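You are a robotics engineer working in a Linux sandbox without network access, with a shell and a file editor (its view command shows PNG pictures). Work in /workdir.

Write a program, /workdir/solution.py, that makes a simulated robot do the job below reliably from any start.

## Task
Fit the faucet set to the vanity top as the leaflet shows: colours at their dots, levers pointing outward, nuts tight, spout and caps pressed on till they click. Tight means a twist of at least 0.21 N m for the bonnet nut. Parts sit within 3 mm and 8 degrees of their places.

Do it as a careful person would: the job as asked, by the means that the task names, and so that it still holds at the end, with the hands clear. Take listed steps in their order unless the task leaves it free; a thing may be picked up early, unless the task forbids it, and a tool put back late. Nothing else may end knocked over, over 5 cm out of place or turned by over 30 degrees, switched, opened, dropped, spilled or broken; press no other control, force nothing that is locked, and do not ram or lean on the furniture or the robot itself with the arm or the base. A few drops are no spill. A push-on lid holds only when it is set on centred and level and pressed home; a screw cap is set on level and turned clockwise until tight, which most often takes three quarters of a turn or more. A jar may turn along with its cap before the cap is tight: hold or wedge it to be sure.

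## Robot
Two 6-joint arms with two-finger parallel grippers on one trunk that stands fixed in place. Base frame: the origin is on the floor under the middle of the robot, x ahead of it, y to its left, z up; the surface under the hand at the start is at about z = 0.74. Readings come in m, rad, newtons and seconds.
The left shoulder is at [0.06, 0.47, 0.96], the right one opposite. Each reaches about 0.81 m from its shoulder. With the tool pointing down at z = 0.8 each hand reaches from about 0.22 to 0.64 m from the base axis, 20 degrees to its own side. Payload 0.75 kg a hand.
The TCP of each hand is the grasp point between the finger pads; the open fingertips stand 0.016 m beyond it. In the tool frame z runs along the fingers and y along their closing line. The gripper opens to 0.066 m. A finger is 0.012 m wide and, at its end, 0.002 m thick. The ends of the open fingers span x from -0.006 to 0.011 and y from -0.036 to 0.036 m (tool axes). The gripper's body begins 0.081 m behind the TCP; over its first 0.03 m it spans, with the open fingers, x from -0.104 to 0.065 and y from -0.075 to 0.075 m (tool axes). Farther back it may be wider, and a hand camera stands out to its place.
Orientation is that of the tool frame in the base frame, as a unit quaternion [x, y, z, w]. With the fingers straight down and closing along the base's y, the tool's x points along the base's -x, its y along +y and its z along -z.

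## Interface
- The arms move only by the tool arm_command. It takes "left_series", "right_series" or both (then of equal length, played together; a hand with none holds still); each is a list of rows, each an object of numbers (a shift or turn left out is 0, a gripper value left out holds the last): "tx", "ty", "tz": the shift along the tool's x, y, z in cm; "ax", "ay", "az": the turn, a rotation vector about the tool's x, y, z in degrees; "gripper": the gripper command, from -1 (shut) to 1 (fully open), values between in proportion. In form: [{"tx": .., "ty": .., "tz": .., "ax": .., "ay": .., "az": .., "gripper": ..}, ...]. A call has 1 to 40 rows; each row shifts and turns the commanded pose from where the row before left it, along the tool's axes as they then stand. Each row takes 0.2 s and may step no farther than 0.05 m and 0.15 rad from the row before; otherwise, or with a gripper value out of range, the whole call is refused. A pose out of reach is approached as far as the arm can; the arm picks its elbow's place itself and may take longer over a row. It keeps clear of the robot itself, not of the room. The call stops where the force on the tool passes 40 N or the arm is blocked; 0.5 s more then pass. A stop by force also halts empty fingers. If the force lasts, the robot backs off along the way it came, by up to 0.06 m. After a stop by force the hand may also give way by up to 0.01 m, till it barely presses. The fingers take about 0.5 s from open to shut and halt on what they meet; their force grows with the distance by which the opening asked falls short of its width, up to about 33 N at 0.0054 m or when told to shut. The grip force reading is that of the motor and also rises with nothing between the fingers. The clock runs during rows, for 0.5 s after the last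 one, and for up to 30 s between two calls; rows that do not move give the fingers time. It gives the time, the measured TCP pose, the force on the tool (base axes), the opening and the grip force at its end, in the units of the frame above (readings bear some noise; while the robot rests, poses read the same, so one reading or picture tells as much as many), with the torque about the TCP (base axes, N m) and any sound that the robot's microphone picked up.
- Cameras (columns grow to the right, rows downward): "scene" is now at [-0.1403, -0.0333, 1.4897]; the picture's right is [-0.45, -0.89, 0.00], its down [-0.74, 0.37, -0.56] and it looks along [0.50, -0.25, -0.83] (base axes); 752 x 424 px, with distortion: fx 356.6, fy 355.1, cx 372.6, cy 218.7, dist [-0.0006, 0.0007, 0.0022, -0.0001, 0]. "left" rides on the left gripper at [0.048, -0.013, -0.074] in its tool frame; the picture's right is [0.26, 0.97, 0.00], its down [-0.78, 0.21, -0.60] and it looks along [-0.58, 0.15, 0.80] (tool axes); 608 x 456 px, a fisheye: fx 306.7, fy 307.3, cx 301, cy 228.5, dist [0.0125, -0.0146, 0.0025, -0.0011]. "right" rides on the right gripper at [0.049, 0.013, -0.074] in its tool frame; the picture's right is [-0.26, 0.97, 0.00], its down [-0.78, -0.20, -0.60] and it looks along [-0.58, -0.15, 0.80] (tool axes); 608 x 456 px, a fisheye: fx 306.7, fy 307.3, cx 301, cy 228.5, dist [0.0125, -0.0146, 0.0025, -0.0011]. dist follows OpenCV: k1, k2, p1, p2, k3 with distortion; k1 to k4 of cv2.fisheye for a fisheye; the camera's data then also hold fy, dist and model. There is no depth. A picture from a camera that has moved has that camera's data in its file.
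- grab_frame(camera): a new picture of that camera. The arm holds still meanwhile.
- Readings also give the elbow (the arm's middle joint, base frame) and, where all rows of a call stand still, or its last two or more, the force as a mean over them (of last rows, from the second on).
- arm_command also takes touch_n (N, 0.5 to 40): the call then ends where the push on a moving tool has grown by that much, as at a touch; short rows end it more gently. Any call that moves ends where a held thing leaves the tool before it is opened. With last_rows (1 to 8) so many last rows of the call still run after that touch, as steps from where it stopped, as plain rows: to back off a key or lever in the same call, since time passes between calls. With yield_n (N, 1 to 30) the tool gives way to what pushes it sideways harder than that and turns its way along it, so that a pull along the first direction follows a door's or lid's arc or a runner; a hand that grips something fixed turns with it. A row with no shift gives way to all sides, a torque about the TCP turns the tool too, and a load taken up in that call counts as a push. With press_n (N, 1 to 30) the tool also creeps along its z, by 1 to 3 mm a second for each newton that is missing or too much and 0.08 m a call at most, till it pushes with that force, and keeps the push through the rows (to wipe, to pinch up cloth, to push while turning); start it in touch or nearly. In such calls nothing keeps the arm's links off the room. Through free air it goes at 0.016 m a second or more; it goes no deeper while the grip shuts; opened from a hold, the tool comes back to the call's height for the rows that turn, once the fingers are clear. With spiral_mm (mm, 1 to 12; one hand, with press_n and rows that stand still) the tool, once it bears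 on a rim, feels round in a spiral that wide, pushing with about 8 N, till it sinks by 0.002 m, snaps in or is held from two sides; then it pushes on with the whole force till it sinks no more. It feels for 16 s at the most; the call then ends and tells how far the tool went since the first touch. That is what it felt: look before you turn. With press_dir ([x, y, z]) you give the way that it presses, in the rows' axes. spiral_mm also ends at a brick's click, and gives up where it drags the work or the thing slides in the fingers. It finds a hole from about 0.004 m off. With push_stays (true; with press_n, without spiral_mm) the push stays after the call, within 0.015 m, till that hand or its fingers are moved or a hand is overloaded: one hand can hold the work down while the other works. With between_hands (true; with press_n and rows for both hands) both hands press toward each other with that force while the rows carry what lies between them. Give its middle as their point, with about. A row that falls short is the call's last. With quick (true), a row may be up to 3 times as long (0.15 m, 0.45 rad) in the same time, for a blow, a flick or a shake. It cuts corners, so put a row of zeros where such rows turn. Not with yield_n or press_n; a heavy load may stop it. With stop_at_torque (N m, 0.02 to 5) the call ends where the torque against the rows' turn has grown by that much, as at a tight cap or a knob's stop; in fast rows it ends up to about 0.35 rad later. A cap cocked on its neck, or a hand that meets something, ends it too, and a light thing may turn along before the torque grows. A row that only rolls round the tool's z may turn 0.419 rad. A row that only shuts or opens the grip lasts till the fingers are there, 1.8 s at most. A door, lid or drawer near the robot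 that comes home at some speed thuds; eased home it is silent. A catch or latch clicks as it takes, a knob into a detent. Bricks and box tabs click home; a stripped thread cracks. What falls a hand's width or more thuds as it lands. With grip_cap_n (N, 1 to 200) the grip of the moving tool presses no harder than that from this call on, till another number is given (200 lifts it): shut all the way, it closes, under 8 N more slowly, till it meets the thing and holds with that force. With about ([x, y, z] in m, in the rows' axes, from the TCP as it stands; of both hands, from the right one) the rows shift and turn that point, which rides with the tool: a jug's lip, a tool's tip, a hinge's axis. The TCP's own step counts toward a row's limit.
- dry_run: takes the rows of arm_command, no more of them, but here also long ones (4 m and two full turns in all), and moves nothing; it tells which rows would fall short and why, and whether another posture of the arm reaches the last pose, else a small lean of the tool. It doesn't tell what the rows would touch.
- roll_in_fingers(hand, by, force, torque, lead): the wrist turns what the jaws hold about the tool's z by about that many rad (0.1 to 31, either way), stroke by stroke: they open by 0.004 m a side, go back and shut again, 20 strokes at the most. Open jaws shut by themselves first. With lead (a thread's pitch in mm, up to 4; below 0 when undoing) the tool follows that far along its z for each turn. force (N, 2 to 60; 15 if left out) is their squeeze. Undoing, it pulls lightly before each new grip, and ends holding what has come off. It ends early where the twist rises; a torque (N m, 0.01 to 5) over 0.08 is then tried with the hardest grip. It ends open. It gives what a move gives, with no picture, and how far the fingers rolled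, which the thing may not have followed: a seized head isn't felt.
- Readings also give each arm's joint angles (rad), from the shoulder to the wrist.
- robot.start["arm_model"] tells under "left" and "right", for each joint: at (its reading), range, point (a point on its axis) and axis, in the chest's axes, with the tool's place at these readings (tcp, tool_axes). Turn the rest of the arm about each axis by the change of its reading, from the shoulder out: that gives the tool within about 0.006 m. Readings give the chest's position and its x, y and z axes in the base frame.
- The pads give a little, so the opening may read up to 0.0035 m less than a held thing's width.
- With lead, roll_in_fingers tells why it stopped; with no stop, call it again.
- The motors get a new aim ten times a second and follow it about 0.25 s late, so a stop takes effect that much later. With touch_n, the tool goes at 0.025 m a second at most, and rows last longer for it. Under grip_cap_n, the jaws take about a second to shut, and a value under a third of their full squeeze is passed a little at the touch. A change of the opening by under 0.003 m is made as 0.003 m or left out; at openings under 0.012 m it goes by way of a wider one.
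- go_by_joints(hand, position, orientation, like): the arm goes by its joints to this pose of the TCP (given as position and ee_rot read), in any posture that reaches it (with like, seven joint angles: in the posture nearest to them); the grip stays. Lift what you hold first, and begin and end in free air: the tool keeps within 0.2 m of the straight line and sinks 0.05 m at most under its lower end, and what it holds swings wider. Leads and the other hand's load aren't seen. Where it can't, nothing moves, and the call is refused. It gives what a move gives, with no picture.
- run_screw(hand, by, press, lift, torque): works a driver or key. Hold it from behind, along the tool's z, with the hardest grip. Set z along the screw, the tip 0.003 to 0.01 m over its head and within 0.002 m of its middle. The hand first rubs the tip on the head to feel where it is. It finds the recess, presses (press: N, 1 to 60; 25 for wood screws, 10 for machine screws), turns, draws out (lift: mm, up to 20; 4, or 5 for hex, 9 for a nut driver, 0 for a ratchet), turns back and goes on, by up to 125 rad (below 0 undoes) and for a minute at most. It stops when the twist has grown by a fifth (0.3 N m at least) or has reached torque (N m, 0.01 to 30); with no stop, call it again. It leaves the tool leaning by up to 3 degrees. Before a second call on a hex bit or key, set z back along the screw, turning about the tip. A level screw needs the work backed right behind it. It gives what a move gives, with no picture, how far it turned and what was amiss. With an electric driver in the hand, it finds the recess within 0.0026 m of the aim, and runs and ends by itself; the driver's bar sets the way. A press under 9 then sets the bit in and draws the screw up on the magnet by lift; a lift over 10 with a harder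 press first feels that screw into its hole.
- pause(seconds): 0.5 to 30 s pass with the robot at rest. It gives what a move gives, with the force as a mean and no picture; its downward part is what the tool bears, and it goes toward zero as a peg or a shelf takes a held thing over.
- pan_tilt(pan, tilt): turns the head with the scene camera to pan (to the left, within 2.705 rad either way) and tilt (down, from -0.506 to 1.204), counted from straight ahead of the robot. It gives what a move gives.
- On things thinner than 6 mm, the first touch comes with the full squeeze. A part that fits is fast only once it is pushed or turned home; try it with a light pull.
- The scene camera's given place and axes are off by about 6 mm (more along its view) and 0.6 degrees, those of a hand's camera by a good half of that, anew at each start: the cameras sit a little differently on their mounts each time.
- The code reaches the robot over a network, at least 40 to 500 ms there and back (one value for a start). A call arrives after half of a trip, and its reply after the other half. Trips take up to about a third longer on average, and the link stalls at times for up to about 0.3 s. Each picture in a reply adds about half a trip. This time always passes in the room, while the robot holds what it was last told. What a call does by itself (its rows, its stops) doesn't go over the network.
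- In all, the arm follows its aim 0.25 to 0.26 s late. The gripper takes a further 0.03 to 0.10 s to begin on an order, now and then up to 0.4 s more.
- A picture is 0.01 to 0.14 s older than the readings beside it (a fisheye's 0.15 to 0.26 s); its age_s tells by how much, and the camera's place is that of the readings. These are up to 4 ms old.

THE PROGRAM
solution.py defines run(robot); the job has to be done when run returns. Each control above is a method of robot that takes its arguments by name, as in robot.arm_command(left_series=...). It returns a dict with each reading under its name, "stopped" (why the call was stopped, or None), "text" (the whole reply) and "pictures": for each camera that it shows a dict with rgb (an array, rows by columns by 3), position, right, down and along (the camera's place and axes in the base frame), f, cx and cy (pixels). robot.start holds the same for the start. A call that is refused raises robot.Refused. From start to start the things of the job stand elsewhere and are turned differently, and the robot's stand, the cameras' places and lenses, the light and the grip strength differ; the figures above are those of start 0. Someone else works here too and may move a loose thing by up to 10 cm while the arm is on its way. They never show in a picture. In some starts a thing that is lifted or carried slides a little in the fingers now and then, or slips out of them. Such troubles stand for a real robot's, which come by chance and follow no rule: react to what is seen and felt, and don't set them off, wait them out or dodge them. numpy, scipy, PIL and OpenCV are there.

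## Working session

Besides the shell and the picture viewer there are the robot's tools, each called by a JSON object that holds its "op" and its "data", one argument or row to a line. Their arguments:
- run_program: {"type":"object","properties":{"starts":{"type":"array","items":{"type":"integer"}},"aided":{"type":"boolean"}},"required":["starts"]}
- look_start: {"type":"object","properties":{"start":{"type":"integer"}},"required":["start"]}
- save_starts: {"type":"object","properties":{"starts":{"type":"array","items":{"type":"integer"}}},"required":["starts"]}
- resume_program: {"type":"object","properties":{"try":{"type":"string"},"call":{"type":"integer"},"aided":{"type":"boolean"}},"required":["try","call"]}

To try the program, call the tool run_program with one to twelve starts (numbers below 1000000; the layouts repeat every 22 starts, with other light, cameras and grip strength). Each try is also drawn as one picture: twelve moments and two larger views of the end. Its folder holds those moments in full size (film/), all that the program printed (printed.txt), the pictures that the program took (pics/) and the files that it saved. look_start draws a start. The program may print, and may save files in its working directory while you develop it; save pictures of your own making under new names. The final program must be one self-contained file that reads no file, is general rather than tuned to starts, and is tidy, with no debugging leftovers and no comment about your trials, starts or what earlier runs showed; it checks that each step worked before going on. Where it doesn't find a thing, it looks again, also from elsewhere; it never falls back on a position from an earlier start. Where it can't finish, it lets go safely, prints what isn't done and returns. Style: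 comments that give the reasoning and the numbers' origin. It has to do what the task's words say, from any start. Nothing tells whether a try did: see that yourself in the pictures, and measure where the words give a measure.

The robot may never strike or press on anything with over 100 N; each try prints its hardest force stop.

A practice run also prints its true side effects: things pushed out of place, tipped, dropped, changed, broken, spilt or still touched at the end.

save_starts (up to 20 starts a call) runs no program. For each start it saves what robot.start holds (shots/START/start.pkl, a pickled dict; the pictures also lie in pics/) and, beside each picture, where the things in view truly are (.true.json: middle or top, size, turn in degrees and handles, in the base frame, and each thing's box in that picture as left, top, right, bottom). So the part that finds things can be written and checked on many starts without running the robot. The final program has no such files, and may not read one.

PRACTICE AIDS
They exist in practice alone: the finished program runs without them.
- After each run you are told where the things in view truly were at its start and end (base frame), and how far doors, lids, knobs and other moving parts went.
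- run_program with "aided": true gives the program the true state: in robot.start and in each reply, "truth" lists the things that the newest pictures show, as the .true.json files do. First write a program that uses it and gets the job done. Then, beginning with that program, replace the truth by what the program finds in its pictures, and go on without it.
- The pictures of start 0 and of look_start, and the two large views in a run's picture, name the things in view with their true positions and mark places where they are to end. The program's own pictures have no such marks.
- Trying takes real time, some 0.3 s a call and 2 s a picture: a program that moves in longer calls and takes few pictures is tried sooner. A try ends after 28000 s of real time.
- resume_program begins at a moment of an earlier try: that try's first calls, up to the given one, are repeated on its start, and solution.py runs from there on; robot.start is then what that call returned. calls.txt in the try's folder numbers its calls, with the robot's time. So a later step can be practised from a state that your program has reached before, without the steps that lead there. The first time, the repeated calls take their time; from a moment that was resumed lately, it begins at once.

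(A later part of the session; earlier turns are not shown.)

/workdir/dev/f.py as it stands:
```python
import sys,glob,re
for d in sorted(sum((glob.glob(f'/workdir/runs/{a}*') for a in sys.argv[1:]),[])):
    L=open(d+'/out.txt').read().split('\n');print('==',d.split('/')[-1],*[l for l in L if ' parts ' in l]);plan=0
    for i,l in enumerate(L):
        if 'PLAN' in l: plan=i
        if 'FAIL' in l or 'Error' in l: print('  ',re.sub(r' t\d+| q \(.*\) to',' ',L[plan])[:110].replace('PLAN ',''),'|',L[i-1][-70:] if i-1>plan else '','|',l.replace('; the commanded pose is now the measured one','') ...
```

```bash
cd /workdir; ls; wc -l src/*; python3 dev/f.py 030
```

```text
dev
pics
runs
shots
solution.py
src
start0
    89 src/a_geom.py
   335 src/c_vision.py
   213 src/d_shapes.py
   311 src/e_arm.py
    64 src/f_room.py
   373 src/g_world.py
     6 src/head.txt
   247 src/k_plan.py
   446 src/m_job.py
    12 src/z_run.py
  2096 total
== 030_start44 19 parts [ 0.42 -0.3   0.83]
   664 handle bell (333 -663 740) cost (0.2)  right g0 tilt 0/0  (422 -401 833) | 672   ease (-0.2 -0.5 0.8)1 674   shut 41.1 of 42.5 11.9 | 675  the handle bell slipped out of the fingers
== 030_start46 19 parts [ 0.48 -0.15  0.83]
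== 030_start47 19 parts [ 0.53 -0.3   0.83]
== 030_start48 19 parts [ 0.57 -0.26  0.83]
   1199 spout (728 -658 758) cost (1.9)  right g0 tilt 40/0  (573 -256 837) | 1209   ease (-0.3 0.6 -1.9)1 1211   shut 26.9 of 27.0 32.9 | 1214  the right in row 4 (right hand): the force on the tool passed its limit at 40 N (the readings are from after the s
   1214 spout (708 -649 804) cost (0.8)  right g0 tilt 40/0  (573 -256 837) |  | 1215  the right in row 4 (right hand): the force on the tool passed its limit at 40 N (the readings are from after the s
   1215 spout (686 -642 807) cost (0.8)  right g0 tilt 40/0  (573 -256 837) |  | 1216  the right in row 4 (right hand): the force on the tool passed its limit at 40 N (the readings are from after the s
   1216 spout (667 -636 817) cost (0.8)  right g0 tilt 40/0  (573 -256 837) |  | 1217  the right in row 4 (right hand): the force on the tool passed its limit at 40 N (the readings are from after the s
== 030_start49 19 parts [ 0.48 -0.15  0.83]
== 030_start51 19 parts [ 0.48 -0.16  0.83]
   955 red cap (324 -452 740) cost (0.9)  right g0 tilt 16/0  (479 -54 897) | 958   sight red cap 0.10/1.00 (-4.8 -7.7 -0.2) | 958  the red cap is not where it was
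== 030_start52 18 parts [ 0.43 -0.3   0.83]
   550 base ring (428 100 740) cost (1.7)  left g0 tilt 0/0  (347 -1 740) |  | 553  the left in row 17 (left hand): the force on the tool passed its limit at 40 N (the readings are from after the sto
   553 base ring (428 100 740) cost (1.7)  left g0 tilt 0/0  (347 -1 740) | 556   sight base ring 0.15/0.96 (2.7 -10.1 2.1) | 556  the base ring is not where it was
   729 handle bell (293 -670 740) cost (0.2)  right g0 tilt 0/0  (426 -200 833) | 780   sight handle bell 0.68/0.95 (-1.0 -0.5 -0.1) | 780  the handle bell was not found
   780 handle bell (428 88 740) cost (1.3)  right g0 tilt 24/0  (425 -403 833) | 826   sits (0.1 -0.4 -3.2) (0.9 -0.3 -0.0) | 826  the handle bell does not sit right
   826 handle bell (425 -403 830) cost (0.4)  right g0 tilt 0/0  (425 -403 833) |   File "/workdir/src/m_job.py", line 404, in persist |     trace('FAIL', trouble)
   826 handle bell (425 -403 830) cost (0.4)  right g0 tilt 0/0  (425 -403 833) |   File "<string>", line 15, in trace | RuntimeError: too many: the handle bell does not sit right
== 030_start58 19 parts [ 0.53 -0.2   0.83]
   746 seal sleeve (327 167 740) cost (2.0)  left g0 tilt 8/0  (350 -29 825) | 750   sight seal sleeve 0.09/1.00 (4.9 -2.9 0.2) | 750  the seal sleeve is not where it was
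== 030_start59 19 parts [ 0.48 -0.25  0.83]
   887 lift pin (526 131 746) cost (5.6)  left g0 tilt -48/0  (305 23 850) | 891   sight lift pin 0.85/1.00 (-1.9 -1.4 0.4) | 898   ease (-0.1 -0.3 -0.1)2 899  the fingers did not get down beside the lift pin
== 030_start62 19 parts [ 0.48 -0.35  0.82]
   567 handle bell (412 5 740) cost (0.4)  right g0 tilt 8/0  (479 -249 833) | 576   ease (0.4 0.3 0.3)0 578   shut 0.0 of 42.5 25.9 | 578  the handle bell was missed
   580 handle bell (412 4 741) cost (0.8)  right g0 tilt -8/0  (479 -249 833) | 583   sight handle bell 0.09/1.00 (-8.3 -8.3 0.1) | 583  the handle bell is not where it was
== 030_start63 19 parts [ 0.48 -0.35  0.83]
   462 base ring (293 -634 740) cost (0.3)  right g0 tilt -8/0  (478 -454 825) | 465   sight base ring 0.06/1.00 (8.1 -3.5 0.5) | 465  the base ring is not where it was
== 030_start64 18 parts [ 0.43 -0.3   0.83]
   596 base ring (352 -655 740) cost (0.2)  right g0 tilt 0/0  (425 -302 825) | 644   sight base ring 0.42/1.00 (-1.4 0.4 0.7) | 644  the base ring is not seen in its place
   656 base ring (425 -403 825) cost (1.1)  right g0 tilt 0/0  (425 -302 825) |  687   lower 1 free 3.2 max 1.5 (-1.3 -0.8 35.1)3 | 687  the base ring slipped out of the fingers
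   701 base ring (425 -302 864) cost (0.2)  right g0 tilt 0/0  (425 -302 825) |  737   lower 2 free 0.8 max 2.2 (1.5 0.7 27.1)1 (1.6 1.5 21.9)2 | 737  the base ring slipped out of the fingers
   751 base ring (305 -303 773) cost (0.7)  right g0 tilt 0/0  (425 -302 825) | 762   shut 52.1 of 52.8 6.7 | 763  the base ring slipped out of the fingers
   777 base ring (307 -301 769) cost (inf)   |  | 777  the base ring lies where no hand can grip it
   789 base ring (426 -200 825) cost (1.1)  right g0 tilt 0/0  (425 -302 825) | 798   ease (-0.6 0.2 -0.2)2 801   shut 51.5 of 52.8 4.8 | 803  the base ring slipped out of the fingers
   817 base ring (306 -302 771) cost (inf)   |  | 817  the base ring lies where no hand can grip it
   829 base ring (307 -301 769) cost (inf)   |   File "/workdir/src/m_job.py", line 404, in persist |     trace('FAIL', trouble)
   829 base ring (307 -301 769) cost (inf)   |   File "<string>", line 15, in trace | RuntimeError: too many: the base ring lies where no hand can grip it
```

```bash
cd /workdir; cat src/g_world.py
```

```text
# ---------------------------------------------------------------- where things are

class Thing:
    """Something on the table. In a holder, it may be sunk in, and has to rise to be clear."""

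    def __init__(self, kind, pose, holder=None, sunk=-1.0, clear=0.0):
        self.kind, self.pose, self.holder, self.sunk, self.clear = kind, pose, holder, sunk, clear
        self.fitted = False

    def put(self, pose, sunk=-1.0, clear=0.0):
        self.pose, self.holder, self.sunk, self.clear = pose, None, sunk, clear

    @property
    def points(self):
        return self.pose(self.kind.points)

    @property
    def middle(self):
        return self.pose(self.kind.middle)

    @property
    def doubt(self):
        """How it may lie otherwise than thought. What stands upright has its height and tilt from
        the ground; but a lever off its peg doesn't stand."""
        stands = self.pose.axis[2] > np.cos(3.5 * DEG) and (self.kind is not LEVER or self.holder)
        height, tilt = (0.6 * MM, 0.8 * DEG) if stands else (2 * MM, 4 * DEG)
        return spread(4 * MM, height, tilt, 4 * DEG, self.pose.R)

    def nudge(self, twist):
        self.pose = self.pose.nudged(twist)

    def is_at(self, pose):
        """Within the task's 3 mm and 8 degrees; a part that hasn't dropped in shows by its height.
        A turn of 4 degrees takes a lever's middle 2 mm aside."""
        off, skew = self.pose(Z * self.kind.middle) - pose(Z * self.kind.middle), pose.twist_to(self.pose)[3:]
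        return (norm(off[:2]) < 3 * MM and abs(off[2]) < 2.5 * MM and norm(skew[:2]) < 7 * DEG
                and (self.kind.round or abs(skew[2]) < 4 * DEG))


class Belief:
    """A Kalman filter over the errors of both arms and the poses of the things. Each sighting
    tells where a thing is and, at the same time, how far the arm is from where it reads."""
    # What no calibration removes: the encoders' ticks, as they show at the camera.
    JITTER = spread(0.25 * MM, 0.3 * MM, 0.07 * DEG, 0.07 * DEG)

    def __init__(self):
        self.spans, self.covariance = {}, np.zeros((0, 0))

    def doubt(self, owner, covariance):
        """Enters an arm or thing anew, forgetting how well it was known."""
        if owner not in self.spans:
            self.spans[owner] = slice(len(self.covariance), len(self.covariance) + len(covariance))
            self.covariance = np.pad(self.covariance, (0, len(covariance)))
        span = self.spans[owner]
        self.covariance[span] = self.covariance[:, span] = 0
        self.covariance[span, span] = covariance

    def expect(self, view, thing):
        """How the thing's apparent twist depends on the state, and its covariance."""
        arm, tiny = view.arm, 1e-6
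        cameras = [Chain(*arm.build, arm.errors + step).pose(view.q) @ arm.mount
                   for step in np.eye(len(arm.errors)) * tiny]
        cameras += [view.pose.nudged(step) for step in np.eye(6) * tiny]
        shifts = np.transpose([thing.pose.twist_to(view.pose @ c.inv @ thing.pose) for c in cameras]) / tiny
        slopes = np.zeros((6, len(self.covariance)))
        slopes[:, self.spans[arm]], slopes[:, self.spans[thing]] = shifts[:, :-6], np.eye(6)
        return slopes, slopes @ self.covariance @ slopes.T + shifts[:, -6:] @ self.JITTER @ shifts[:, -6:].T

    def learn(self, thing, match, slopes, doubt):
        """Takes in a match that was fitted with that doubt round the thing's pose."""
        gain = self.covariance @ slopes.T @ np.linalg.inv(doubt)
        change = gain @ thing.pose.twist_to(match.pose)
        remains = np.linalg.inv(np.linalg.inv(doubt) + match.information)
        self.covariance -= gain @ (doubt - remains) @ gain.T
        self.covariance = (self.covariance + self.covariance.T) / 2
        for owner, span in self.spans.items():
            owner.nudge(change[span])


def dots_in(view, channel):
    """Where round spots of a primary colour on white lie, if they are at the deck's height."""
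    rgb = view.rgb.astype(np.float32)
    strong = rgb[..., channel] > 1.45 * np.delete(rgb, channel, 2).max(2) * (1 if channel == 0 else 0.85) + 5
    count, _, stats, centres = cv2.connectedComponentsWithStats((strong & (view.clear > 0)).astype(np.uint8))
    found = []
    for area, centre in zip(stats[1:, cv2.CC_STAT_AREA], centres[1:]):
        place = view.on_level(centre, DECK)
        rim = disc(8, 16)[0]
        if area > 15 and 0.4 < area / (cv2.contourArea(view.project(place + rim).astype(np.float32)) + 1) < 1.8:
            around = view.sample(rgb, view.project(place + 2 * rim)).min(1)
            if np.median(around) > 2 * view.sample(rgb, centre).min():
                found.append(place)
    return found


def colours_of(picture, white, cloth):
    """Sorts pixels by value and by red and blue over green, all relative to the deck's white."""
    rgb = np.float32((picture + 2.0) / white)
    value, red, blue = rgb.max(-1), rgb[..., 0] / rgb[..., 1], rgb[..., 2] / rgb[..., 1]
    like_cloth = np.hypot(red - cloth[0] / cloth[1], blue - cloth[2] / cloth[1]) < 0.1
    plain = (np.hypot(red - 1, blue - 1.03) < 0.17) & ~like_cloth
    change = np.log((picture + np.float32(20)) / (cv2.medianBlur(picture, 121) + np.float32(20)))
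    odd = cv2.dilate(np.uint8(np.ptp(change, axis=-1) / 0.12 + abs(change.mean(-1)) / 0.3 > 1), np.ones((3, 3)))
    tests = ((CLOTH, like_cloth), (BLACK, (value < 0.2) | plain & (value < 0.42)),
             (GREY, plain & (value > 0.33) & (value < 0.85)), (WHITE, plain & (value > 0.7)),
             (WOOD, (abs(red - 1.2) < 0.12) & (abs(blue - 0.74) < 0.11)), (BRASS, (abs(red - 1.25) < 0.25) & (blue < 0.63)),
             (RED, (red > 1.7) & (value > 0.2)), (BLUE, (blue > 1.55) & (value > 0.25)), (ODD, odd))
    return sum(test.astype(np.uint16) * np.uint16(colour) for colour, test in tests)


class Mosaic:
    """How far several views agree on a colour, at any height above a patch of ground."""
    STEP = 3 * MM

    def __init__(self, views, centre, reach, terrain=None):
        xs, ys = np.meshgrid(*(np.arange(c - r, c + r, self.STEP) for c, r in zip(centre, reach)), indexing='ij')
        heights = terrain.height(np.dstack([xs, ys])) if terrain else np.full(xs.shape, TABLE)
        self.views, self.ground, self.layers, self.shares = views, np.dstack([xs, ys, heights]), {}, {}

    def share(self, colour, level):
        if level not in self.layers:
            pixels = [view.project(self.ground + Z * level * self.STEP) for view in self.views]
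            shown = np.array([view.shows(p) & (unit(view.pose.p - self.ground)[..., 2] > 0.55)
                              for view, p in zip(self.views, pixels)])
            seen = [view.sample(view.colours, p, cv2.INTER_NEAREST) for view, p in zip(self.views, pixels)]
            self.layers[level] = seen * shown, shown.sum(0)
        if (colour, level) not in self.shares:
            seen, count = self.layers[level]
            self.shares[colour, level] = np.float32((seen & colour > 0).sum(0) / (count + 0.3))
        return self.shares[colour, level]

    def likely(self, looks, postures, free, count):
        """The poses whose colours are most like the looks, with their scores."""
        scores = []
        for posture in postures:
            score = 1
            for colour, points in looks:
                cells = np.round(posture(points) / self.STEP).astype(int)
                size = abs(cells[:, :2]).max()
                stencil = np.zeros((2 * size + 1,) * 2)
                stencil[cells[:, 0] + size, cells[:, 1] + size] = 1
                share = self.share(colour, round(cells[:, 2].mean()))
                score = score * abs(cv2.filter2D(share, -1, stencil / stencil.sum(), borderType=cv2.BORDER_CONSTANT))
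            scores.append(score ** (1 / len(looks)))
        best, which = np.max(scores, 0), np.argmax(scores, 0)
        best = 0.9 * best + 0.1 * cv2.GaussianBlur(best, (0, 0), 3)   # gives a plateau a peak
        peaks = np.argwhere((best == cv2.dilate(best, np.ones((9, 9)))) & (best > 0.2) & free)
        return [(postures[which[peak]].shifted(self.ground[peak]), best[peak])
                for peak in sorted(map(tuple, peaks), key=lambda peak: -best[peak])[:count]]


def seek(view, shape, pose, doubt, reach, restarts):
    """Fits a shape that may lie as far as the reach beside the line of sight to its pose."""
    sight = pose.p - view.pose.p
    across = unit(np.cross(sight, view.pose.R[:, 0]))
    shifts = grid(reach, max(norm(sight) / view.focal[0], reach / 25), across, np.cross(unit(sight), across))
    slid = view.slide(shape, pose, shifts)
    return view.best_fit(shape, [slid @ restart for restart in restarts], doubt, pose)


class Scene:
    """The vanity and the parts, as far as they have been seen."""

    def __init__(self, arms):
        self.arms, self.belief, self.vanity, self.parts = arms, Belief(), None, []
        self.furniture, self.whites, self.cloths = [*STAND], {}, {}

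    def find_vanity(self, views):
        """Finds the vanity by its two dots and calibrates both arms on it."""
        pairs = [(view, red, blue) for view in views for red in dots_in(view, 0) for blue in dots_in(view, 2)]
        pairs.sort(key=lambda pair: abs(norm(pair[1] - pair[2]) - norm(DOTS[0] - DOTS[1])))
        for first, red, blue in pairs[:8]:
            self.red_side = int(red[1] < blue[1])
            R = turn(Z * heading(np.cross(blue - red if self.red_side else red - blue, Z)))
            self.vanity = Thing(Kind('vanity', VANITY), Pose((red + blue) / 2 - R @ DOTS.mean(0), R))
            self.reopen(spread(0.03, 1e-6, yaw=0.1))
            if self.sight_vanity(first):
                break
        else:
            raise Trouble('the vanity was not found')
        views = sorted(views, key=lambda view: norm(view.pose.p - first.pose.p))
        missed = [view for view in views[1:] if not self.sight_vanity(view)]
        for view in missed:
            self.sight_vanity(view)
        # The first corrections are too large to be linear, so the filter starts over from there.
        # From now on the vanity stays put: all other poses are relative to it.
        self.reopen(spread(1e-6, 1e-6))
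        used = [view.arm for view in views if self.sight_vanity(view)]
        if min(used.count(arm) for arm in self.arms) < 2:
            raise Trouble('the vanity was seen too seldom')

    def reopen(self, vanity_doubt):
        self.belief.doubt(self.vanity, vanity_doubt)
        for arm in self.arms:
            self.belief.doubt(arm, ARM_DOUBT)

    def exposed(self, thing):
        """The thing's shape, less what the vanity and its fittings hide of it."""
        others = [self.vanity] + [part for part in self.parts if part.fitted and norm(part.pose.p - thing.pose.p) < 0.15]
        return Exposed(thing.kind.shape, thing.sunk,
                       [(other.kind.shape, thing.pose.inv @ other.pose) for other in others if other is not thing])

    def sight_vanity(self, view):
        vanity, shape = self.vanity, self.exposed(self.vanity)
        slopes, doubt = self.belief.expect(view, vanity)
        unsure = np.sqrt(doubt[0, 0] + doubt[1, 1])
        match = view.fit(shape, vanity.pose, doubt)
        if match.score < 0.65 and match.seen > 0.2 and unsure > 2 * MM:
            shifts = [dot - vanity.pose(DOTS[side]) for channel, side in ((0, self.red_side), (2, 1 - self.red_side))
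                      for dot in dots_in(view, channel)]
            for shift in [np.zeros(3)] + [shift for shift in shifts if norm(shift) < 4 * unsure]:
                rough = view.fit(Group(*DECK_MARKS), vanity.pose.shifted(shift), doubt, vanity.pose,
                                 (25, 18, 12, 8, 5))
                match = max(match, view.fit(shape, rough.pose, doubt, vanity.pose), key=lambda m: m.score)
        trace('vanity', view, vanity, match)
        if match.score < 0.55 or match.seen < 0.2:
            return False
        self.belief.learn(vanity, match, slopes, doubt)
        return True

    def terrain(self, without=(), more=()):
        bodies = [*more] + [self.vanity.pose(points) for points in VANITY_BODIES]
        bodies += [(part.pose @ seat)(np.r_[band(4, 0), band(4, height / MM)])
                   for part in self.parts if part.kind is BOARD for _, seat, height in BOARD.holds]
        return Terrain(bodies + self.furniture + [part.points for part in self.parts if part not in without])

    def learn_colours(self, views):
        """Each camera has its own cast: takes white from the deck, and the table's colour beside it."""
        def commonest(arm, points):
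            pixels = [(view, view.project(self.vanity.pose(points))) for view in views if view.arm is arm]
            samples = np.concatenate([v.sample(v.rgb, p)[v.shows(p)] for v, p in pixels]) + 2.0
            alike = norm(unit(samples)[:, None] - unit(samples)) < 0.025
            return np.median(samples[alike[alike.sum(1).argmax()]], 0)

        self.whites = {arm: commonest(arm, box((-200, -100, 30), (-180, -50, 50, 180), [0])) for arm in self.arms}
        rim = self.vanity.pose(np.linspace(CORNERS, np.roll(CORNERS, -1, 0), 20, axis=1).reshape(-1, 3))
        for view in views:
            cv2.fillPoly(view.clear, [np.int32(view.project(rim))], 0)
        beside = box(range(-220, 0, 30), (-500, -420, -340, 340, 420, 500), [-85])
        self.cloths = {arm: commonest(arm, beside) / self.whites[arm] for arm in self.arms}

    def find_leaflet(self, views):
        """The leaflet stands behind the vanity, where the hands have to keep clear of it."""
        edges, shifts, found = Wire(*map(line, SHEET, np.roll(SHEET, 1, 0), [12] * 4)), grid(0.13, 5 * MM), []
        for yaw in np.arange(-24, 25, 3) * DEG:
            pose = self.vanity.pose @ Pose((0.22, 0, TABLE - DECK), turn(Z * yaw))
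            scores = np.divide(*np.sum([view.tally(edges, pose, shifts) for view in views], 0))
            found.append((scores.max(), pose.shifted(shifts[scores.argmax()])))
        score, pose = max(found, key=lambda pair: pair[0])
        trace('leaflet', score * 100, self.vanity.pose.inv(pose.p) * 1000, heading(pose.R[:, 0]) / DEG)
        self.furniture.append(pose(filled(LEAFLET, 0.03)))

    def unsettle(self, thing, *deviations):
        self.belief.doubt(thing, spread(*deviations, thing.pose.R) if deviations else thing.doubt)

    def sight(self, view, thing, least=0.45):
        """Corrects the thing's pose, and the arm's, by a view; tells whether the view shows it."""
        slopes, doubt = self.belief.expect(view, thing)
        shape, unsure = self.exposed(thing), np.sqrt(np.trace(doubt[:3, :3]))
        if thing.kind.holds:
            match = view.fit(shape, thing.pose, doubt, reaches=(12, 8, 5, 3, 2)[3 * int(unsure < 3 * MM):])
        else:
            match = seek(view, shape, thing.pose, doubt, 2 * unsure, thing.kind.restarts)
        twist = thing.pose.twist_to(match.pose)
        trace('sight', view, thing, match)
        if match.score < least or match.seen < 0.18 or twist @ np.linalg.solve(doubt, twist) > 5 ** 2:
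            return False
        self.belief.learn(thing, match, slopes, doubt)
        return True

    @staticmethod
    def witnesses(views, thing):
        """The three nearest views that show the thing."""
        shares = {view: view.shows(view.project(thing.points)).mean() for view in views}
        return sorted((view for view in views if shares[view] > 0.45),
                      key=lambda view: norm(view.pose.p - thing.middle) / shares[view])[:3]

    def support(self, views, thing):
        """How well the edges in the best views bear out that the thing is about there."""
        shape, doubt = self.exposed(thing), thing.doubt
        scores = [(view.fit(shape, thing.pose, doubt, reaches=(12, 8, 5, 3, 2)) if thing.kind.holds else
                   seek(view, shape, thing.pose, doubt, 5 * MM, thing.kind.restarts)).score
                  for view in self.witnesses(views, thing)]
        return np.mean(sorted(scores)[-2:]) if scores else 0.0

    def align(self, views, thing, reach=10 * MM, step=1.25 * MM):
        """Slides the thing to where the views show most of its outline; gives that share."""
        shifts = grid(reach, step)
        tallies = [view.tally(thing.kind.shape, thing.pose, shifts) for view in self.witnesses(views, thing)]
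        if len(tallies) < 2:
            return 0.0
        shares = np.divide(*np.sum(tallies, 0))
        thing.pose = thing.pose.shifted(shifts[shares.argmax()])
        return shares.max()

    def enter(self, views, thing):
        self.unsettle(thing)
        for view in self.witnesses(views, thing):
            self.sight(view, thing, 0.4)
        self.parts.append(thing)
        return thing

    def mosaic(self, views, centre, reach, terrain=None):
        for view in views:
            if view.colours is None:
                view.colours = colours_of(view.rgb, self.whites[view.arm], self.cloths[view.arm])
        return Mosaic(views, centre, reach, terrain)

    def vacant(self, ground):
        """Which points of this patch are on level ground that nothing known takes up."""
        marks = [self.vanity.pose(shape.hull() + place) for shape, place in VANITY.members[1:]]
        taken = self.terrain(more=[points + Z * 2 * MM for points in marks]).height(ground)
        level = cv2.morphologyEx(ground[..., 2], cv2.MORPH_GRADIENT, np.ones((5, 5))) < 8 * MM
        return level & (taken < ground[..., 2] + MM) & (taken < DECK + MM)

    def comb(self, kind, mosaic, free):
        """Where a standing part's outline fits best on all the free ground; colours fail in shadow."""
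        things = [Thing(kind, Pose(place)) for place in mosaic.ground[::10, ::10][free[::10, ::10]]]
        return sorted(things, key=lambda thing: -self.align(mosaic.views, thing, 24 * MM, 2 * MM))[:8]

    def standing(self, kind, mosaic, count):
        """Things of this kind that stand on the table, found by their colours; the likeliest first."""
        free = self.vacant(mosaic.ground)
        found = mosaic.likely(kind.looks, kind.postures([-Z], 5), free, count + 5)
        rated = [(score, self.support(mosaic.views, Thing(kind, pose)), Thing(kind, pose)) for pose, score in found]
        rated.sort(key=lambda rating: -rating[0] * rating[1] ** 2)
        trace('hunt', kind, rated)
        things = [thing for _, support, thing in rated[:count] if support > 0.45]
        if kind is RING and len(things) < count:
            for thing in self.comb(kind, mosaic, free):
                new = all(norm(thing.middle - other.middle) > 0.03 for other in things + self.parts)
                if new and self.support(mosaic.views, thing) > 0.4:
                    things.append(thing)
        return things[:count]

    def find_parts(self, views):
        """Enters what is still missing of the set; tells what the views don't show."""
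        mosaic, missing = self.mosaic(views, self.vanity.pose.p, (0.33, 0.6)), []
        for kind, count in INVENTORY.items():
            count -= sum(part.kind is kind for part in self.parts)
            found = self.standing(kind, mosaic, count) if count else []
            missing += [kind.name] * (count - len(found))
            for thing in found:
                self.enter(views, thing)
                for content, seat, clear in kind.holds:
                    self.enter(views, Thing(content, thing.pose @ seat, thing, kind.top - seat.p[2] - 0.1 * MM, clear))
        return missing

    def find_stray(self, kind, views, centre, reach, seats):
        """Finds a part that may have come to rest anyhow, or in one of some seats; None if it can't."""
        small = [part for part in self.parts if not part.kind.holds]
        for view, part in itertools.product(views, small):
            if not part.fitted:
                view.cover(part.points, 1)
        mosaic = self.mosaic(views, centre, (reach + 0.05,) * 2, self.terrain(small))
        free = self.vacant(mosaic.ground) & (norm((mosaic.ground - centre)[..., :2]) < reach)
        step = 5 if np.ptp(kind.points) > 0.06 else 12   # degrees: a step moves its ends by some 4 mm
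        seats = [Thing(kind, seat.pose, sunk=seat.sunk, clear=seat.clear)
                 for seat in seats if norm(seat.middle - centre) < reach + 0.1]
        seats.sort(key=lambda seat: -self.align(views, seat, 2.5 * MM))
        rated = [(self.support(views, seat), seat) for seat in seats[:8]]
        for down in (-Z, *kind.falls):
            postures = kind.postures([down], step)
            found = [pair for posture in postures for pair in mosaic.likely([(ODD, kind.points)], [posture], free, 8)]
            things = [Thing(kind, pose) for pose, _ in sorted(found, key=lambda pair: -pair[1])[:100]]
            things += self.comb(kind, mosaic, free) if kind.round and down[2] == -1 else []
            shares = {thing: self.align(views, thing) for thing in things}
            # Other edges may pass for the outline in each view by itself, but hardly in all at once.
            rated += [(min(self.support(views, thing), 1.15 * shares[thing]), thing)
                      for thing in sorted(things, key=shares.get)[-3:]]
        rated.sort(key=lambda pair: -pair[0] - 0.02 * pair[1].pose.axis[2])   # in doubt, it hasn't turned over
        trace('hunt', kind, [(0, support, thing) for support, thing in rated])
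        return rated[0][1] if rated and rated[0][0] > 0.5 else None
```

```bash
cd /workdir; cat src/m_job.py src/z_run.py src/head.txt
```

```text
# ---------------------------------------------------------------- the job

def in_hand_doubt(held, pad, sway):
    """How a part may sit otherwise than thought: the fingers centre it between them, but it can
    slide along them, sway about their closing line and roll on their faces."""
    frame = held.inv @ Pose(pad)
    carry = block_diag(frame.R, frame.R)
    carry[:3, 3:] = np.cross(frame.p, frame.R.T).T
    loose = np.diag([1.5 * MM, 0.8 * MM, 1.5 * MM, 0.4 * DEG, sway, 0.7 * DEG]) ** 2
    return carry @ loose @ carry.T + spread(0, 0, yaw=3 * DEG)


class Job:
    def __init__(self, robot):
        self.robot = robot
        self.right, self.left = self.arms = Arm(robot, 'right'), Arm(robot, 'left')
        self.scene = Scene(self.arms)
        self.astray, self.misses = None, []
        self.origin = None   # the stop from which the part in hand was taken

    # ---- getting about

    @staticmethod
    def rest_pose(arm):
        return Pose(arm.shoulder + (0.24, 0, 0.12), hand_axes(0))

    def other(self, arm):
        return self.left if arm is self.right else self.right

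    def terrain(self, arm, part=None):
        """What stands in this arm's way: the other hand, and all things but the part."""
        other = self.other(arm)
        return self.scene.terrain([part, arm.load], [other.pose(body) for body in hand_bodies(other.opening)])

    def park(self, arm):
        if arm.load is None and norm(arm.pose.p - self.rest_pose(arm).p) > 0.05:
            arm.follow(route(arm, self.rest_pose(arm), self.terrain(arm)))

    def travel(self, arm, goal):
        # Where a part has just changed hands, the right one is on top and has to leave first.
        if arm is self.left or norm(self.left.pose.p - arm.pose.p) > 0.2:
            self.park(self.other(arm))
        arm.follow(route(arm, goal, self.terrain(arm)))
        self.park(self.other(arm))

    # ---- looking

    def overview(self, asides):
        """Looks down on the table from high up, each time from elsewhere, to find the vanity."""
        # Each view: its target's x and y, its distance, and the hand's yaw, tilt and lean.
        tours = {self.right: [(0.48, -0.15, 0.42, -20, 0, 0), (0.42, -0.25, 0.45, -35, 0, 0),
                              (0.47, -0.33, 0.40, 20, 5, -15), (0.42, -0.4, 0.42, 50, 0, 0)],
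                 self.left: [(0.3, 0, 0.36, 20, -15, 10), (0.38, -0.15, 0.42, -20, 0, 0), (0.42, -0.2, 0.45, 25, 0, 0)]}
        views, aside = [], next(asides)
        for arm, tour in tours.items():
            other, snaps = self.other(arm), []
            other.follow(other.sweep(other.q, other.reach(self.rest_pose(other))))
            arm.nudge(-arm.errors)
            for x, y, distance, *angles in tour:
                goal = viewpoint(arm, np.array([x, y + aside, TABLE]), distance, *np.multiply(angles, DEG))
                if goal:
                    arm.follow(arm.sweep(arm.q, arm.reach(goal)))
                snaps.append(arm.snap())
            arm.find_mount(snaps)
            views += [HandView(arm, *snap) for snap in snaps]
        self.scene.find_vanity(views)
        return views

    def survey(self):
        views = self.persist(self.overview, iter((0, 0.12, -0.1)), tries=3)
        # The parts lie on both sides of the vanity. Each view: its target in the vanity's frame, yaw and tilt.
        tours = {self.left: [(-0.17, 0.24, 60, -24), (-0.24, 0.3, 30, -24), (-0.17, 0.36, 60, -24),
                             (-0.03, 0.42, 30, -24), (-0.03, 0.42, -30, -12)],
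                 self.right: [(-0.03, -0.3, -60, -24), (-0.03, -0.24, -30, -24), (-0.17, -0.36, 0, -24),
                              (-0.17, -0.34, 60, -24), (-0.17, -0.44, 55, -24)]}
        closer = []
        for arm, tour in tours.items():
            for x, y, *angles in tour:
                goal = viewpoint(arm, self.scene.vanity.pose((x, y, TABLE - DECK)), 0.35, *np.multiply(angles, DEG))
                if goal:
                    self.persist(self.travel, arm, goal, tries=2)
                closer.append(arm.look())
                self.scene.sight_vanity(closer[-1])
        self.scene.learn_colours(views + closer)
        self.scene.find_leaflet(views)
        if self.scene.find_parts(views + closer):
            self.persist(self.search_table, tries=2)

    def areas(self, near):
        """The middles of the patches into which the table falls, the nearest first."""
        middles = self.scene.vanity.pose(np.r_[box((-170, 60), both(290, 480), [-85]), box((-90, 90), [0], [-85])])
        return sorted(middles, key=lambda middle: norm(middle - near))

    def look_round(self, target, distance, tilts=(-24, -5, 15)):
        """Views of a place from several sides, taken as they are asked for."""
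        arm = min(self.arms, key=lambda arm: norm(target - arm.shoulder))
        terrain = self.scene.terrain()
        poses = lookouts(arm, target, distance, tilts, terrain)
        for pose in (poses + lookouts(arm, target, distance + 0.04, range(-30, 31, 15), terrain))[:3]:
            self.travel(arm, pose)
            if arm.opening < OPEN - 3 * MM:
                arm.open()
            view = arm.look()
            self.scene.sight_vanity(view)
            yield view

    def search_table(self):
        """Looks again, patch by patch, till the set is complete."""
        for middle in self.areas(self.right.shoulder):
            if not self.scene.find_parts(list(self.look_round(middle, 0.3))):
                break

    def choose(self, kind, near):
        loose = [part for part in self.scene.parts if part.kind is kind and not part.fitted]
        if not loose:
            self.search_table()
            raise Trouble(f'the {kind.name} was not found')
        return min(loose, key=lambda part: norm(part.pose.p - near))

    def hunt(self, goal):
        """Finds the part that has gone astray. It may also be back in its holder, or on its goal."""
        part, last = self.astray.part, self.astray.place
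        # A lever jams on its peg or stem at any height, with its handle drooping and turned aside.
        skews = itertools.product(range(0, 13, 4), range(-30, 31, 6)) if part.kind is LEVER else [(0, 0)]
        seats = [Thing(part.kind, rest.pose.shifted(Z * up) @ Pose(R=about_z(yaw * DEG) @ about_y(droop * DEG)),
                       sunk=sunk - up, clear=rest.clear - up)
                 for droop, yaw in skews for rest, sunk in ((part, part.sunk), (goal, -1.0))
                 for up in np.arange(0, max(rest.clear, MM), 5 * MM)]
        for middle in [np.r_[last[:2], min(self.scene.terrain().height(last), DECK)]] + self.areas(last):
            found = self.scene.find_stray(part.kind, list(self.look_round(middle, 0.3)), middle, 0.17, seats)
            if found:
                views = list(self.look_round(found.middle, 0.17 + np.ptp(part.kind.points) / 2))
                found = self.scene.find_stray(part.kind, views, found.middle, 0.04, seats)
            if found:
                self.astray = None
                return self.scene.enter(views, found)
        raise Trouble(f'the {part.kind.name} is nowhere to be seen')

    def look_in_hand(self, arm):
        """Measures how the part sits in the fingers. One view tells its tilt less well than the
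        pose in which it was gripped, which therefore stands unless the part has plainly slid."""
        part, view = arm.load, arm.look()
        shape, pad = part.kind.shape, arm.grip.pad

        def fit(pose, sway):
            starts = [pose @ restart for restart in part.kind.restarts]
            return view.best_fit(shape, starts, in_hand_doubt(arm.held, pad, sway), pose)

        def merit(match):
            """The farther a part is to have slid (m) and swayed (rad), the better it has to fit."""
            slide = (gripped @ Pose(arm.held.inv(pad))).twist_to(match.pose @ Pose(arm.held.inv(pad)))
            return match.score - 4 * norm(slide[:3]) - 0.45 * norm(slide[3:]) + 0.07 * (match is unmoved)

        gripped = view.hand @ arm.held
        unmoved = fit(gripped, 0.4 * DEG)
        shifts = grid(20 * MM, 0.7 * MM, view.hand.R[:, 0], view.hand.R[:, 2])
        shifts = shifts[(shifts[:, 2] < 6 * MM) & (norm(shifts[:, :2]) < 5 * MM)]   # a slide goes mostly downward
        swayed = [view.hand @ arm.held.turned(turn(Y * angle * DEG), pad) for angle in (0, *both(6, 12, 20))]
        best = max([unmoved] + [fit(view.slide(shape, pose, shifts), 3 * DEG) for pose in swayed], key=merit)
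        trace('hand', view, part, best)
        if best.score > 0.35:
            arm.held = view.hand.inv @ best.pose
        view.cover(best.pose(part.kind.points))
        self.scene.sight_vanity(view)

    # ---- carrying

    def pick(self, part, carry):
        arm, grip, handed = carry.arm, carry.grip, self.left.load is part
        grasp = part.pose @ carry.grasp
        hover = grasp.shifted(Z * (min(part.points[:, 2].max() - grasp(grip.pad)[2], 30 * MM) + 25 * MM))
        terrain = self.scene.terrain([part])
        hover = hover.shifted(terrain.leeway(hover(hand_points(grip.gape))))
        roomy = terrain.headroom(hover(hand_points(OPEN)), 8 * MM) > 8 * MM
        arm.grip = grip
        arm.open(OPEN if roomy else grip.gape)
        self.travel(arm, hover)
        before, view = part.middle, arm.look()
        self.scene.unsettle(part, *(4 * MM, 4 * MM, 2 * DEG, 4 * DEG) * handed)
        for corners in fingers(FINGER_BLADE, self.left.opening) * handed:
            view.cover(self.left.pose(corners), 1)
        self.misses.append(grasp)
        if not self.scene.sight(view, part, 0.35) or norm(part.middle - before) > 12 * MM:
            if handed:
                raise Trouble(f'the {part.kind.name} is not seen in the other hand')
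            raise Astray(part, before, 'is not where it was')
        arm.open(grip.gape)
        arm.ease(part.pose @ carry.grasp, grip.pad)
        arm.relax()
        held, point = arm.pose.inv @ part.pose, carry.grasp(grip.pad)
        if norm(held(point) - grip.pad) > 4 * MM:
            raise Trouble(f'the fingers did not get down beside the {part.kind.name}')
        arm.shut(grip.force)
        trace('shut', arm, grip)
        if not max(grip.width - 4 * MM, grip.width / 2) < arm.opening < grip.width + 3 * MM:
            raise Trouble(f'the {part.kind.name} was missed')
        self.misses.pop()
        self.origin = self.origin if handed else Stop(part.pose, part.clear)
        # The fingers have centred the part and set it parallel to their faces.
        held = held.turned(swing(held.R @ grip.axis, held.R @ grip.axis * [1, 0, 1]), held(point))
        arm.load, arm.held = part, held.shifted(-Y * held(point)[1])
        if handed:
            self.release(self.left)
            self.left.move(self.left.pose @ Pose(-Z * 50 * MM))
        lifted = arm.pose.shifted(Z * max(35 * MM, part.clear + 12 * MM))
        lifted = lifted.shifted(terrain.leeway(lifted(cloud_of(arm))) * (part.clear == 0))
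        arm.move(lifted, 0.04)
        if arm.pose.p[2] < lifted.p[2] - 6 * MM:   # the arm sags under a heavy part
            arm.move(lifted, 0.04, steady=True)

    def poise(self, carry):
        """Brings the part's foot plumb over its place, just clear of it."""
        arm, above = carry.arm, carry.end.shifted(Z * (carry.stop.clear + 4 * MM))
        self.travel(arm, above.shifted(Z * 16 * MM) @ arm.held.inv)
        self.look_in_hand(arm)
        arm.ease(above @ arm.held.inv, arm.held.p)

    @staticmethod
    def lower(arm, place, gate, free):
        """Lets the part down in short steps until it bears, which is when the push exceeds the free
        one. It is steered till it is in its gate. Gives its foot's height over its place."""
        for _ in range(40):
            off = place - arm.pose(arm.held.p)
            height = -off[2]
            trace('lower', arm, off)
            if arm.push() > free + 2.2 or height < -4 * MM:
                break
            step = np.clip(0.6 * min(height, abs(height - gate)), 2.5 * MM, 6 * MM)
            arm.inch(-Z * step, 0.7 * off * (height > gate - 4 * MM), arm.held.p)
        return height

    @staticmethod
    def release(arm):
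        arm.load = None
        arm.relax()
        arm.open(arm.grip.gape)

    @staticmethod
    def withdraw(arm, part):
        arm.follow(ascent(arm, arm.q, part.points[:, 2].max() + 35 * MM)[1:])

    def set_down(self, carry):
        arm, part = carry.arm, carry.arm.load
        self.lower(arm, carry.end.p, 5 * MM, arm.free_push())
        part.put(Pose([*arm.pose(arm.held.p)[:2], carry.end.p[2]], carry.end.R))
        self.release(arm)
        self.withdraw(arm, part)

    def fetch(self, part, goal):
        """Brings the part over its goal in the right hand, by way of other stops if need be."""
        for _ in range(5):
            for arm in self.arms:
                if arm.load:
                    part.put(arm.pose @ arm.held)
            carry = Planner(self.scene, part, goal, self.misses).next_carry()
            if carry.arm.load is None:
                self.pick(part, carry)
            self.poise(carry)
            if carry.stop is goal:
                return carry
            if not carry.stop.aloft:
                self.set_down(carry)
        raise Trouble(f'the {part.kind.name} could not be brought over')

    # ---- fitting

    def grip_nut(self, arm, stroke):
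        """Turns the open hand back to the start of the stroke and grips there."""
        now = np.argmin([norm(arm.pose.twist_to(hand)[3:]) for hand in stroke])
        back = [hand.shifted(Z * 12 * MM) for hand in stroke[now::-1]]
        arm.follow(arm.line(arm.pose, back[0], 0.05) + [arm.reach(hand) for hand in back])
        arm.ease(stroke[0], NUT_GRIP.pad)
        arm.shut(HARDEST)
        if abs(arm.opening - NUT_GRIP.width) > 4 * MM:
            raise Trouble('the bonnet nut was missed')

    def tighten(self, nut, home):
        arm, foot = self.right, home.p + Z * 2 * MM   # halfway down its thread
        stroke, snug, turned = plan_strokes(arm, foot, self.scene.terrain([nut])), False, 0
        trace('strokes', len(stroke), np.arccos(-stroke[0].axis[2]) / DEG)
        arm.grip = NUT_GRIP
        arm.open(NUT_GRIP.gape)
        self.travel(arm, stroke[0].shifted(Z * 12 * MM))
        while turned < 6 * 360:   # the thread has some three turns
            self.grip_nut(arm, stroke)
            start, held, twists = arm.pose, arm.pose.inv(foot), []
            # The fingers slip and wander off a tight nut, so the turn goes in short pieces, and
            # in very short ones from a fresh grip once the nut has met resistance.
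            pieces = np.arange(1.5, 21, 1.5)[:, None] if snug else np.array_split(
                np.arange(1, len(stroke)) * 5, int(np.ceil(len(stroke) / 5 - 0.2)))
            aims = [arm.aim()]
            for angles in pieces:
                aims = aims[-1:] + [arm.chain.joints(start.turned(turn(-Z * angle * DEG), foot)) + BEARING
                                    for angle in angles]
                stopped = arm.drive(aims, stop_at_torque=1.0 if snug else 0.25)
                twists.append(arm.torque[2])
                wandered = norm((arm.pose(held) - foot)[:2]) > 3.5 * MM
                trace('turn', arm, foot - arm.pose(held))
                if stopped or wandered or (np.mean(twists[-3:]) > 0.38 if snug else twists[-1] > 0.22):
                    break
            else:
                stopped = wandered = False
            turned += angles[-1]
            arm.relax()
            arm.open(NUT_GRIP.gape)
            # The wrist's own friction, 0.04 N m, is in the reading.
            if snug and np.convolve(twists, np.ones(3) / 3).max() > TIGHT + 0.1:
                if not self.sits(nut, home):
                    raise Trouble('the bonnet nut binds before it is down')
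                return
            snug = bool(stopped or wandered or twists[-1] > 0.22)
        raise Trouble('the bonnet nut does not get tight')

    @staticmethod
    def wiggle(arm, place, radius, push):
        """Rubs the part round its place with a light push, until it sinks."""
        start, inward = arm.pose(arm.held.p), arm.bearing(place) + np.pi
        for angle in np.arange(6) * np.pi / 3:
            off = place + about_z(inward + angle)[:, 0] * radius - arm.pose(arm.held.p)
            arm.bear(np.clip(push - arm.push(), -2, 2), off, arm.held.p)
            trace('wiggle', arm, place - arm.pose(arm.held.p))
            if arm.pose(arm.held.p)[2] < start[2] - 2 * MM:
                break

    def set_on(self, carry):
        arm, part, place = carry.arm, carry.arm.load, carry.end.p
        for attempt in range(3):
            if attempt:
                self.poise(carry)   # it may have slid in the fingers
            free = arm.free_push()
            for radius in (0, 1.2 * MM, 2 * MM, 3 * MM):
                if radius:
                    self.wiggle(arm, place, radius, free + 3)
                height = self.lower(arm, place, FITS[part.kind].gate - FITS[part.kind].rest, free)
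                if height < 2.8 * MM:
                    return
        if height > carry.stop.clear - 10 * MM:
            raise Trouble(f'the {part.kind.name} does not go on')
        # It is on far enough not to fall. Let go, it may right itself, and it can be gripped afresh.
        part.put(arm.pose @ arm.held, clear=carry.stop.clear - height)
        self.release(arm)
        self.withdraw(arm, part)
        raise Astray(part, place, 'has jammed')

    @staticmethod
    def press(arm):
        arm.shut(HARDEST)
        start = arm.pose(arm.grip.pad)
        for _ in range(16):
            trace('press', arm, start - arm.pose(arm.grip.pad))
            if arm.clicked:
                return
            if arm.push() < 26:   # push fits take 24 N at the most
                arm.bear(3, 0.7 * (start - arm.pose(arm.grip.pad)), arm.grip.pad)
        raise Trouble(f'the {arm.load.kind.name} did not click')

    def sits(self, part, pose):
        """Looks whether the part has that pose."""
        part.pose, seen = pose, False
        self.scene.unsettle(part, 1.2 * MM, 5 * MM, 3 * DEG, 6 * DEG)
        for view in self.look_round(part.middle, 0.15 + part.kind.top / 2, tilts=(30,)):
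            if self.scene.sight(view, part):
                seen = True
                trace('sits', self, part, part.middle - pose(part.kind.middle), pose.twist_to(part.pose)[3:])
                if part.is_at(pose):
                    return True
        if not seen and not part.fitted:
            raise Astray(part, pose.p, 'is not seen in its place')
        return False

    def place(self, kind, home):
        """Sets a part of this kind on its place, and presses it home if it is a push fit."""
        arm, fit, pressed = self.right, FITS[kind], kind in (*CAPS, SPOUT)
        goal = Stop(home.shifted(Z * (fit.rest - fit.home)), fit.clear - fit.rest)
        part = self.hunt(goal) if self.astray else arm.load or self.left.load or self.choose(kind, home.p)
        if pressed or arm.load or not part.is_at(goal.pose):
            if not (pressed and arm.load and arm.clicked):
                self.set_on(self.fetch(part, goal))
            trace('down', self, part, home)
            if pressed:
                self.press(arm)
            part.put(home, sunk=-fit.home, clear=goal.clear)
            self.release(arm)
            self.withdraw(arm, part)
            if not pressed and not self.sits(part, goal.pose):
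                raise Trouble(f'the {kind.name} does not sit right')
        part.fitted = True
        return part

    # ---- keeping at it

    def recover(self):
        """Opens the fingers that hold nothing."""
        for arm in self.arms:
            if arm.grip and not arm.load and arm.opening < arm.grip.gape - 3 * MM:
                self.release(arm)

    def persist(self, action, *arguments, tries=9):
        for left in range(tries)[::-1]:
            try:
                self.recover()
                return action(*arguments)
            except (Trouble, self.robot.Refused, ValueError) as trouble:   # a fit to a poor view may be singular
                trace('FAIL', trouble)
                if isinstance(trouble, Astray):
                    self.astray, self.left.load, self.right.load = trouble, None, None
                    self.scene.parts.remove(trouble.part)
                if not left:
                    raise Trouble(trouble) from None

    def put_back(self, arm):
        """Returns the part in hand to where it was taken from, or else to the nearest free place."""
        planner = Planner(self.scene, arm.load, self.origin, [])
        held = [Carry(0.0, arm, arm.grip, arm.held.inv)]
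        for stop in [self.origin] + planner.stops(arm):
            for carry in carries(arm.load.kind, held, stop, planner.terrain)[:not stop.aloft]:
                self.poise(carry)
                return self.set_down(carry)
        raise Trouble(f'there is no place for the {arm.load.kind.name}')

    def clear_hands(self):
        for arm, action in itertools.product(self.arms, (self.put_back, self.park)):
            try:
                if arm.load or action == self.park and self.scene.vanity:
                    self.recover()
                    action(arm)
            except (Trouble, self.robot.Refused) as trouble:
                print(f'The {arm.side} hand is not clear: {trouble}.')

    def fit(self, kind, place, yaw=0.0):
        home = self.scene.vanity.pose @ Pose(place + Z * FITS[kind].home, turn(Z * yaw))
        self.misses, self.right.clicked = [], False
        part = self.persist(self.place, kind, home)
        if kind is NUT:
            self.persist(self.tighten, part, home, tries=3)
        part.pose = home
        trace('done', self, part, home)


def steps(red_side):
    """The leaflet's steps in their order: a kind of part, its place and, if that matters, its heading."""
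    hot, cold = VALVES[red_side], VALVES[1 - red_side]
    return [(CARTRIDGES[0], hot), (CARTRIDGES[1], cold), (NUT, hot), (NUT, cold),
            (RING, cold), (RING, hot), (RING, SHANK), (SLEEVE, SHANK), (BELL, hot), (BELL, cold),
            (LEVER, hot, heading(hot)), (LEVER, cold, heading(cold)), (CAPS[0], hot), (CAPS[1], cold),
            (STOPPER, DRAIN), (PIN, GUIDE), (SPOUT, SHANK, heading(DRAIN))]
def run(robot):
    job, todo = Job(robot), steps(0)
    try:
        job.survey()
        todo = steps(job.scene.red_side)
        while todo:
            job.fit(*todo[0])
            todo.pop(0)
        print('The faucet set is fitted.')
    except Trouble as trouble:
        print(f'Stopped, as {trouble}. Not fitted:', ', '.join(kind.name for kind, *_ in todo))
    job.clear_hands()
"""Fits a widespread faucet set to a vanity top, in the order of its leaflet.

The arms read their poses only to some millimetres and degrees, far less finely than the parts
fit. So the hand cameras find all things by their outlines, and each sighting also calibrates the
arm. The right arm fits the parts; the left one brings it those that lie out of its reach.
"""
```

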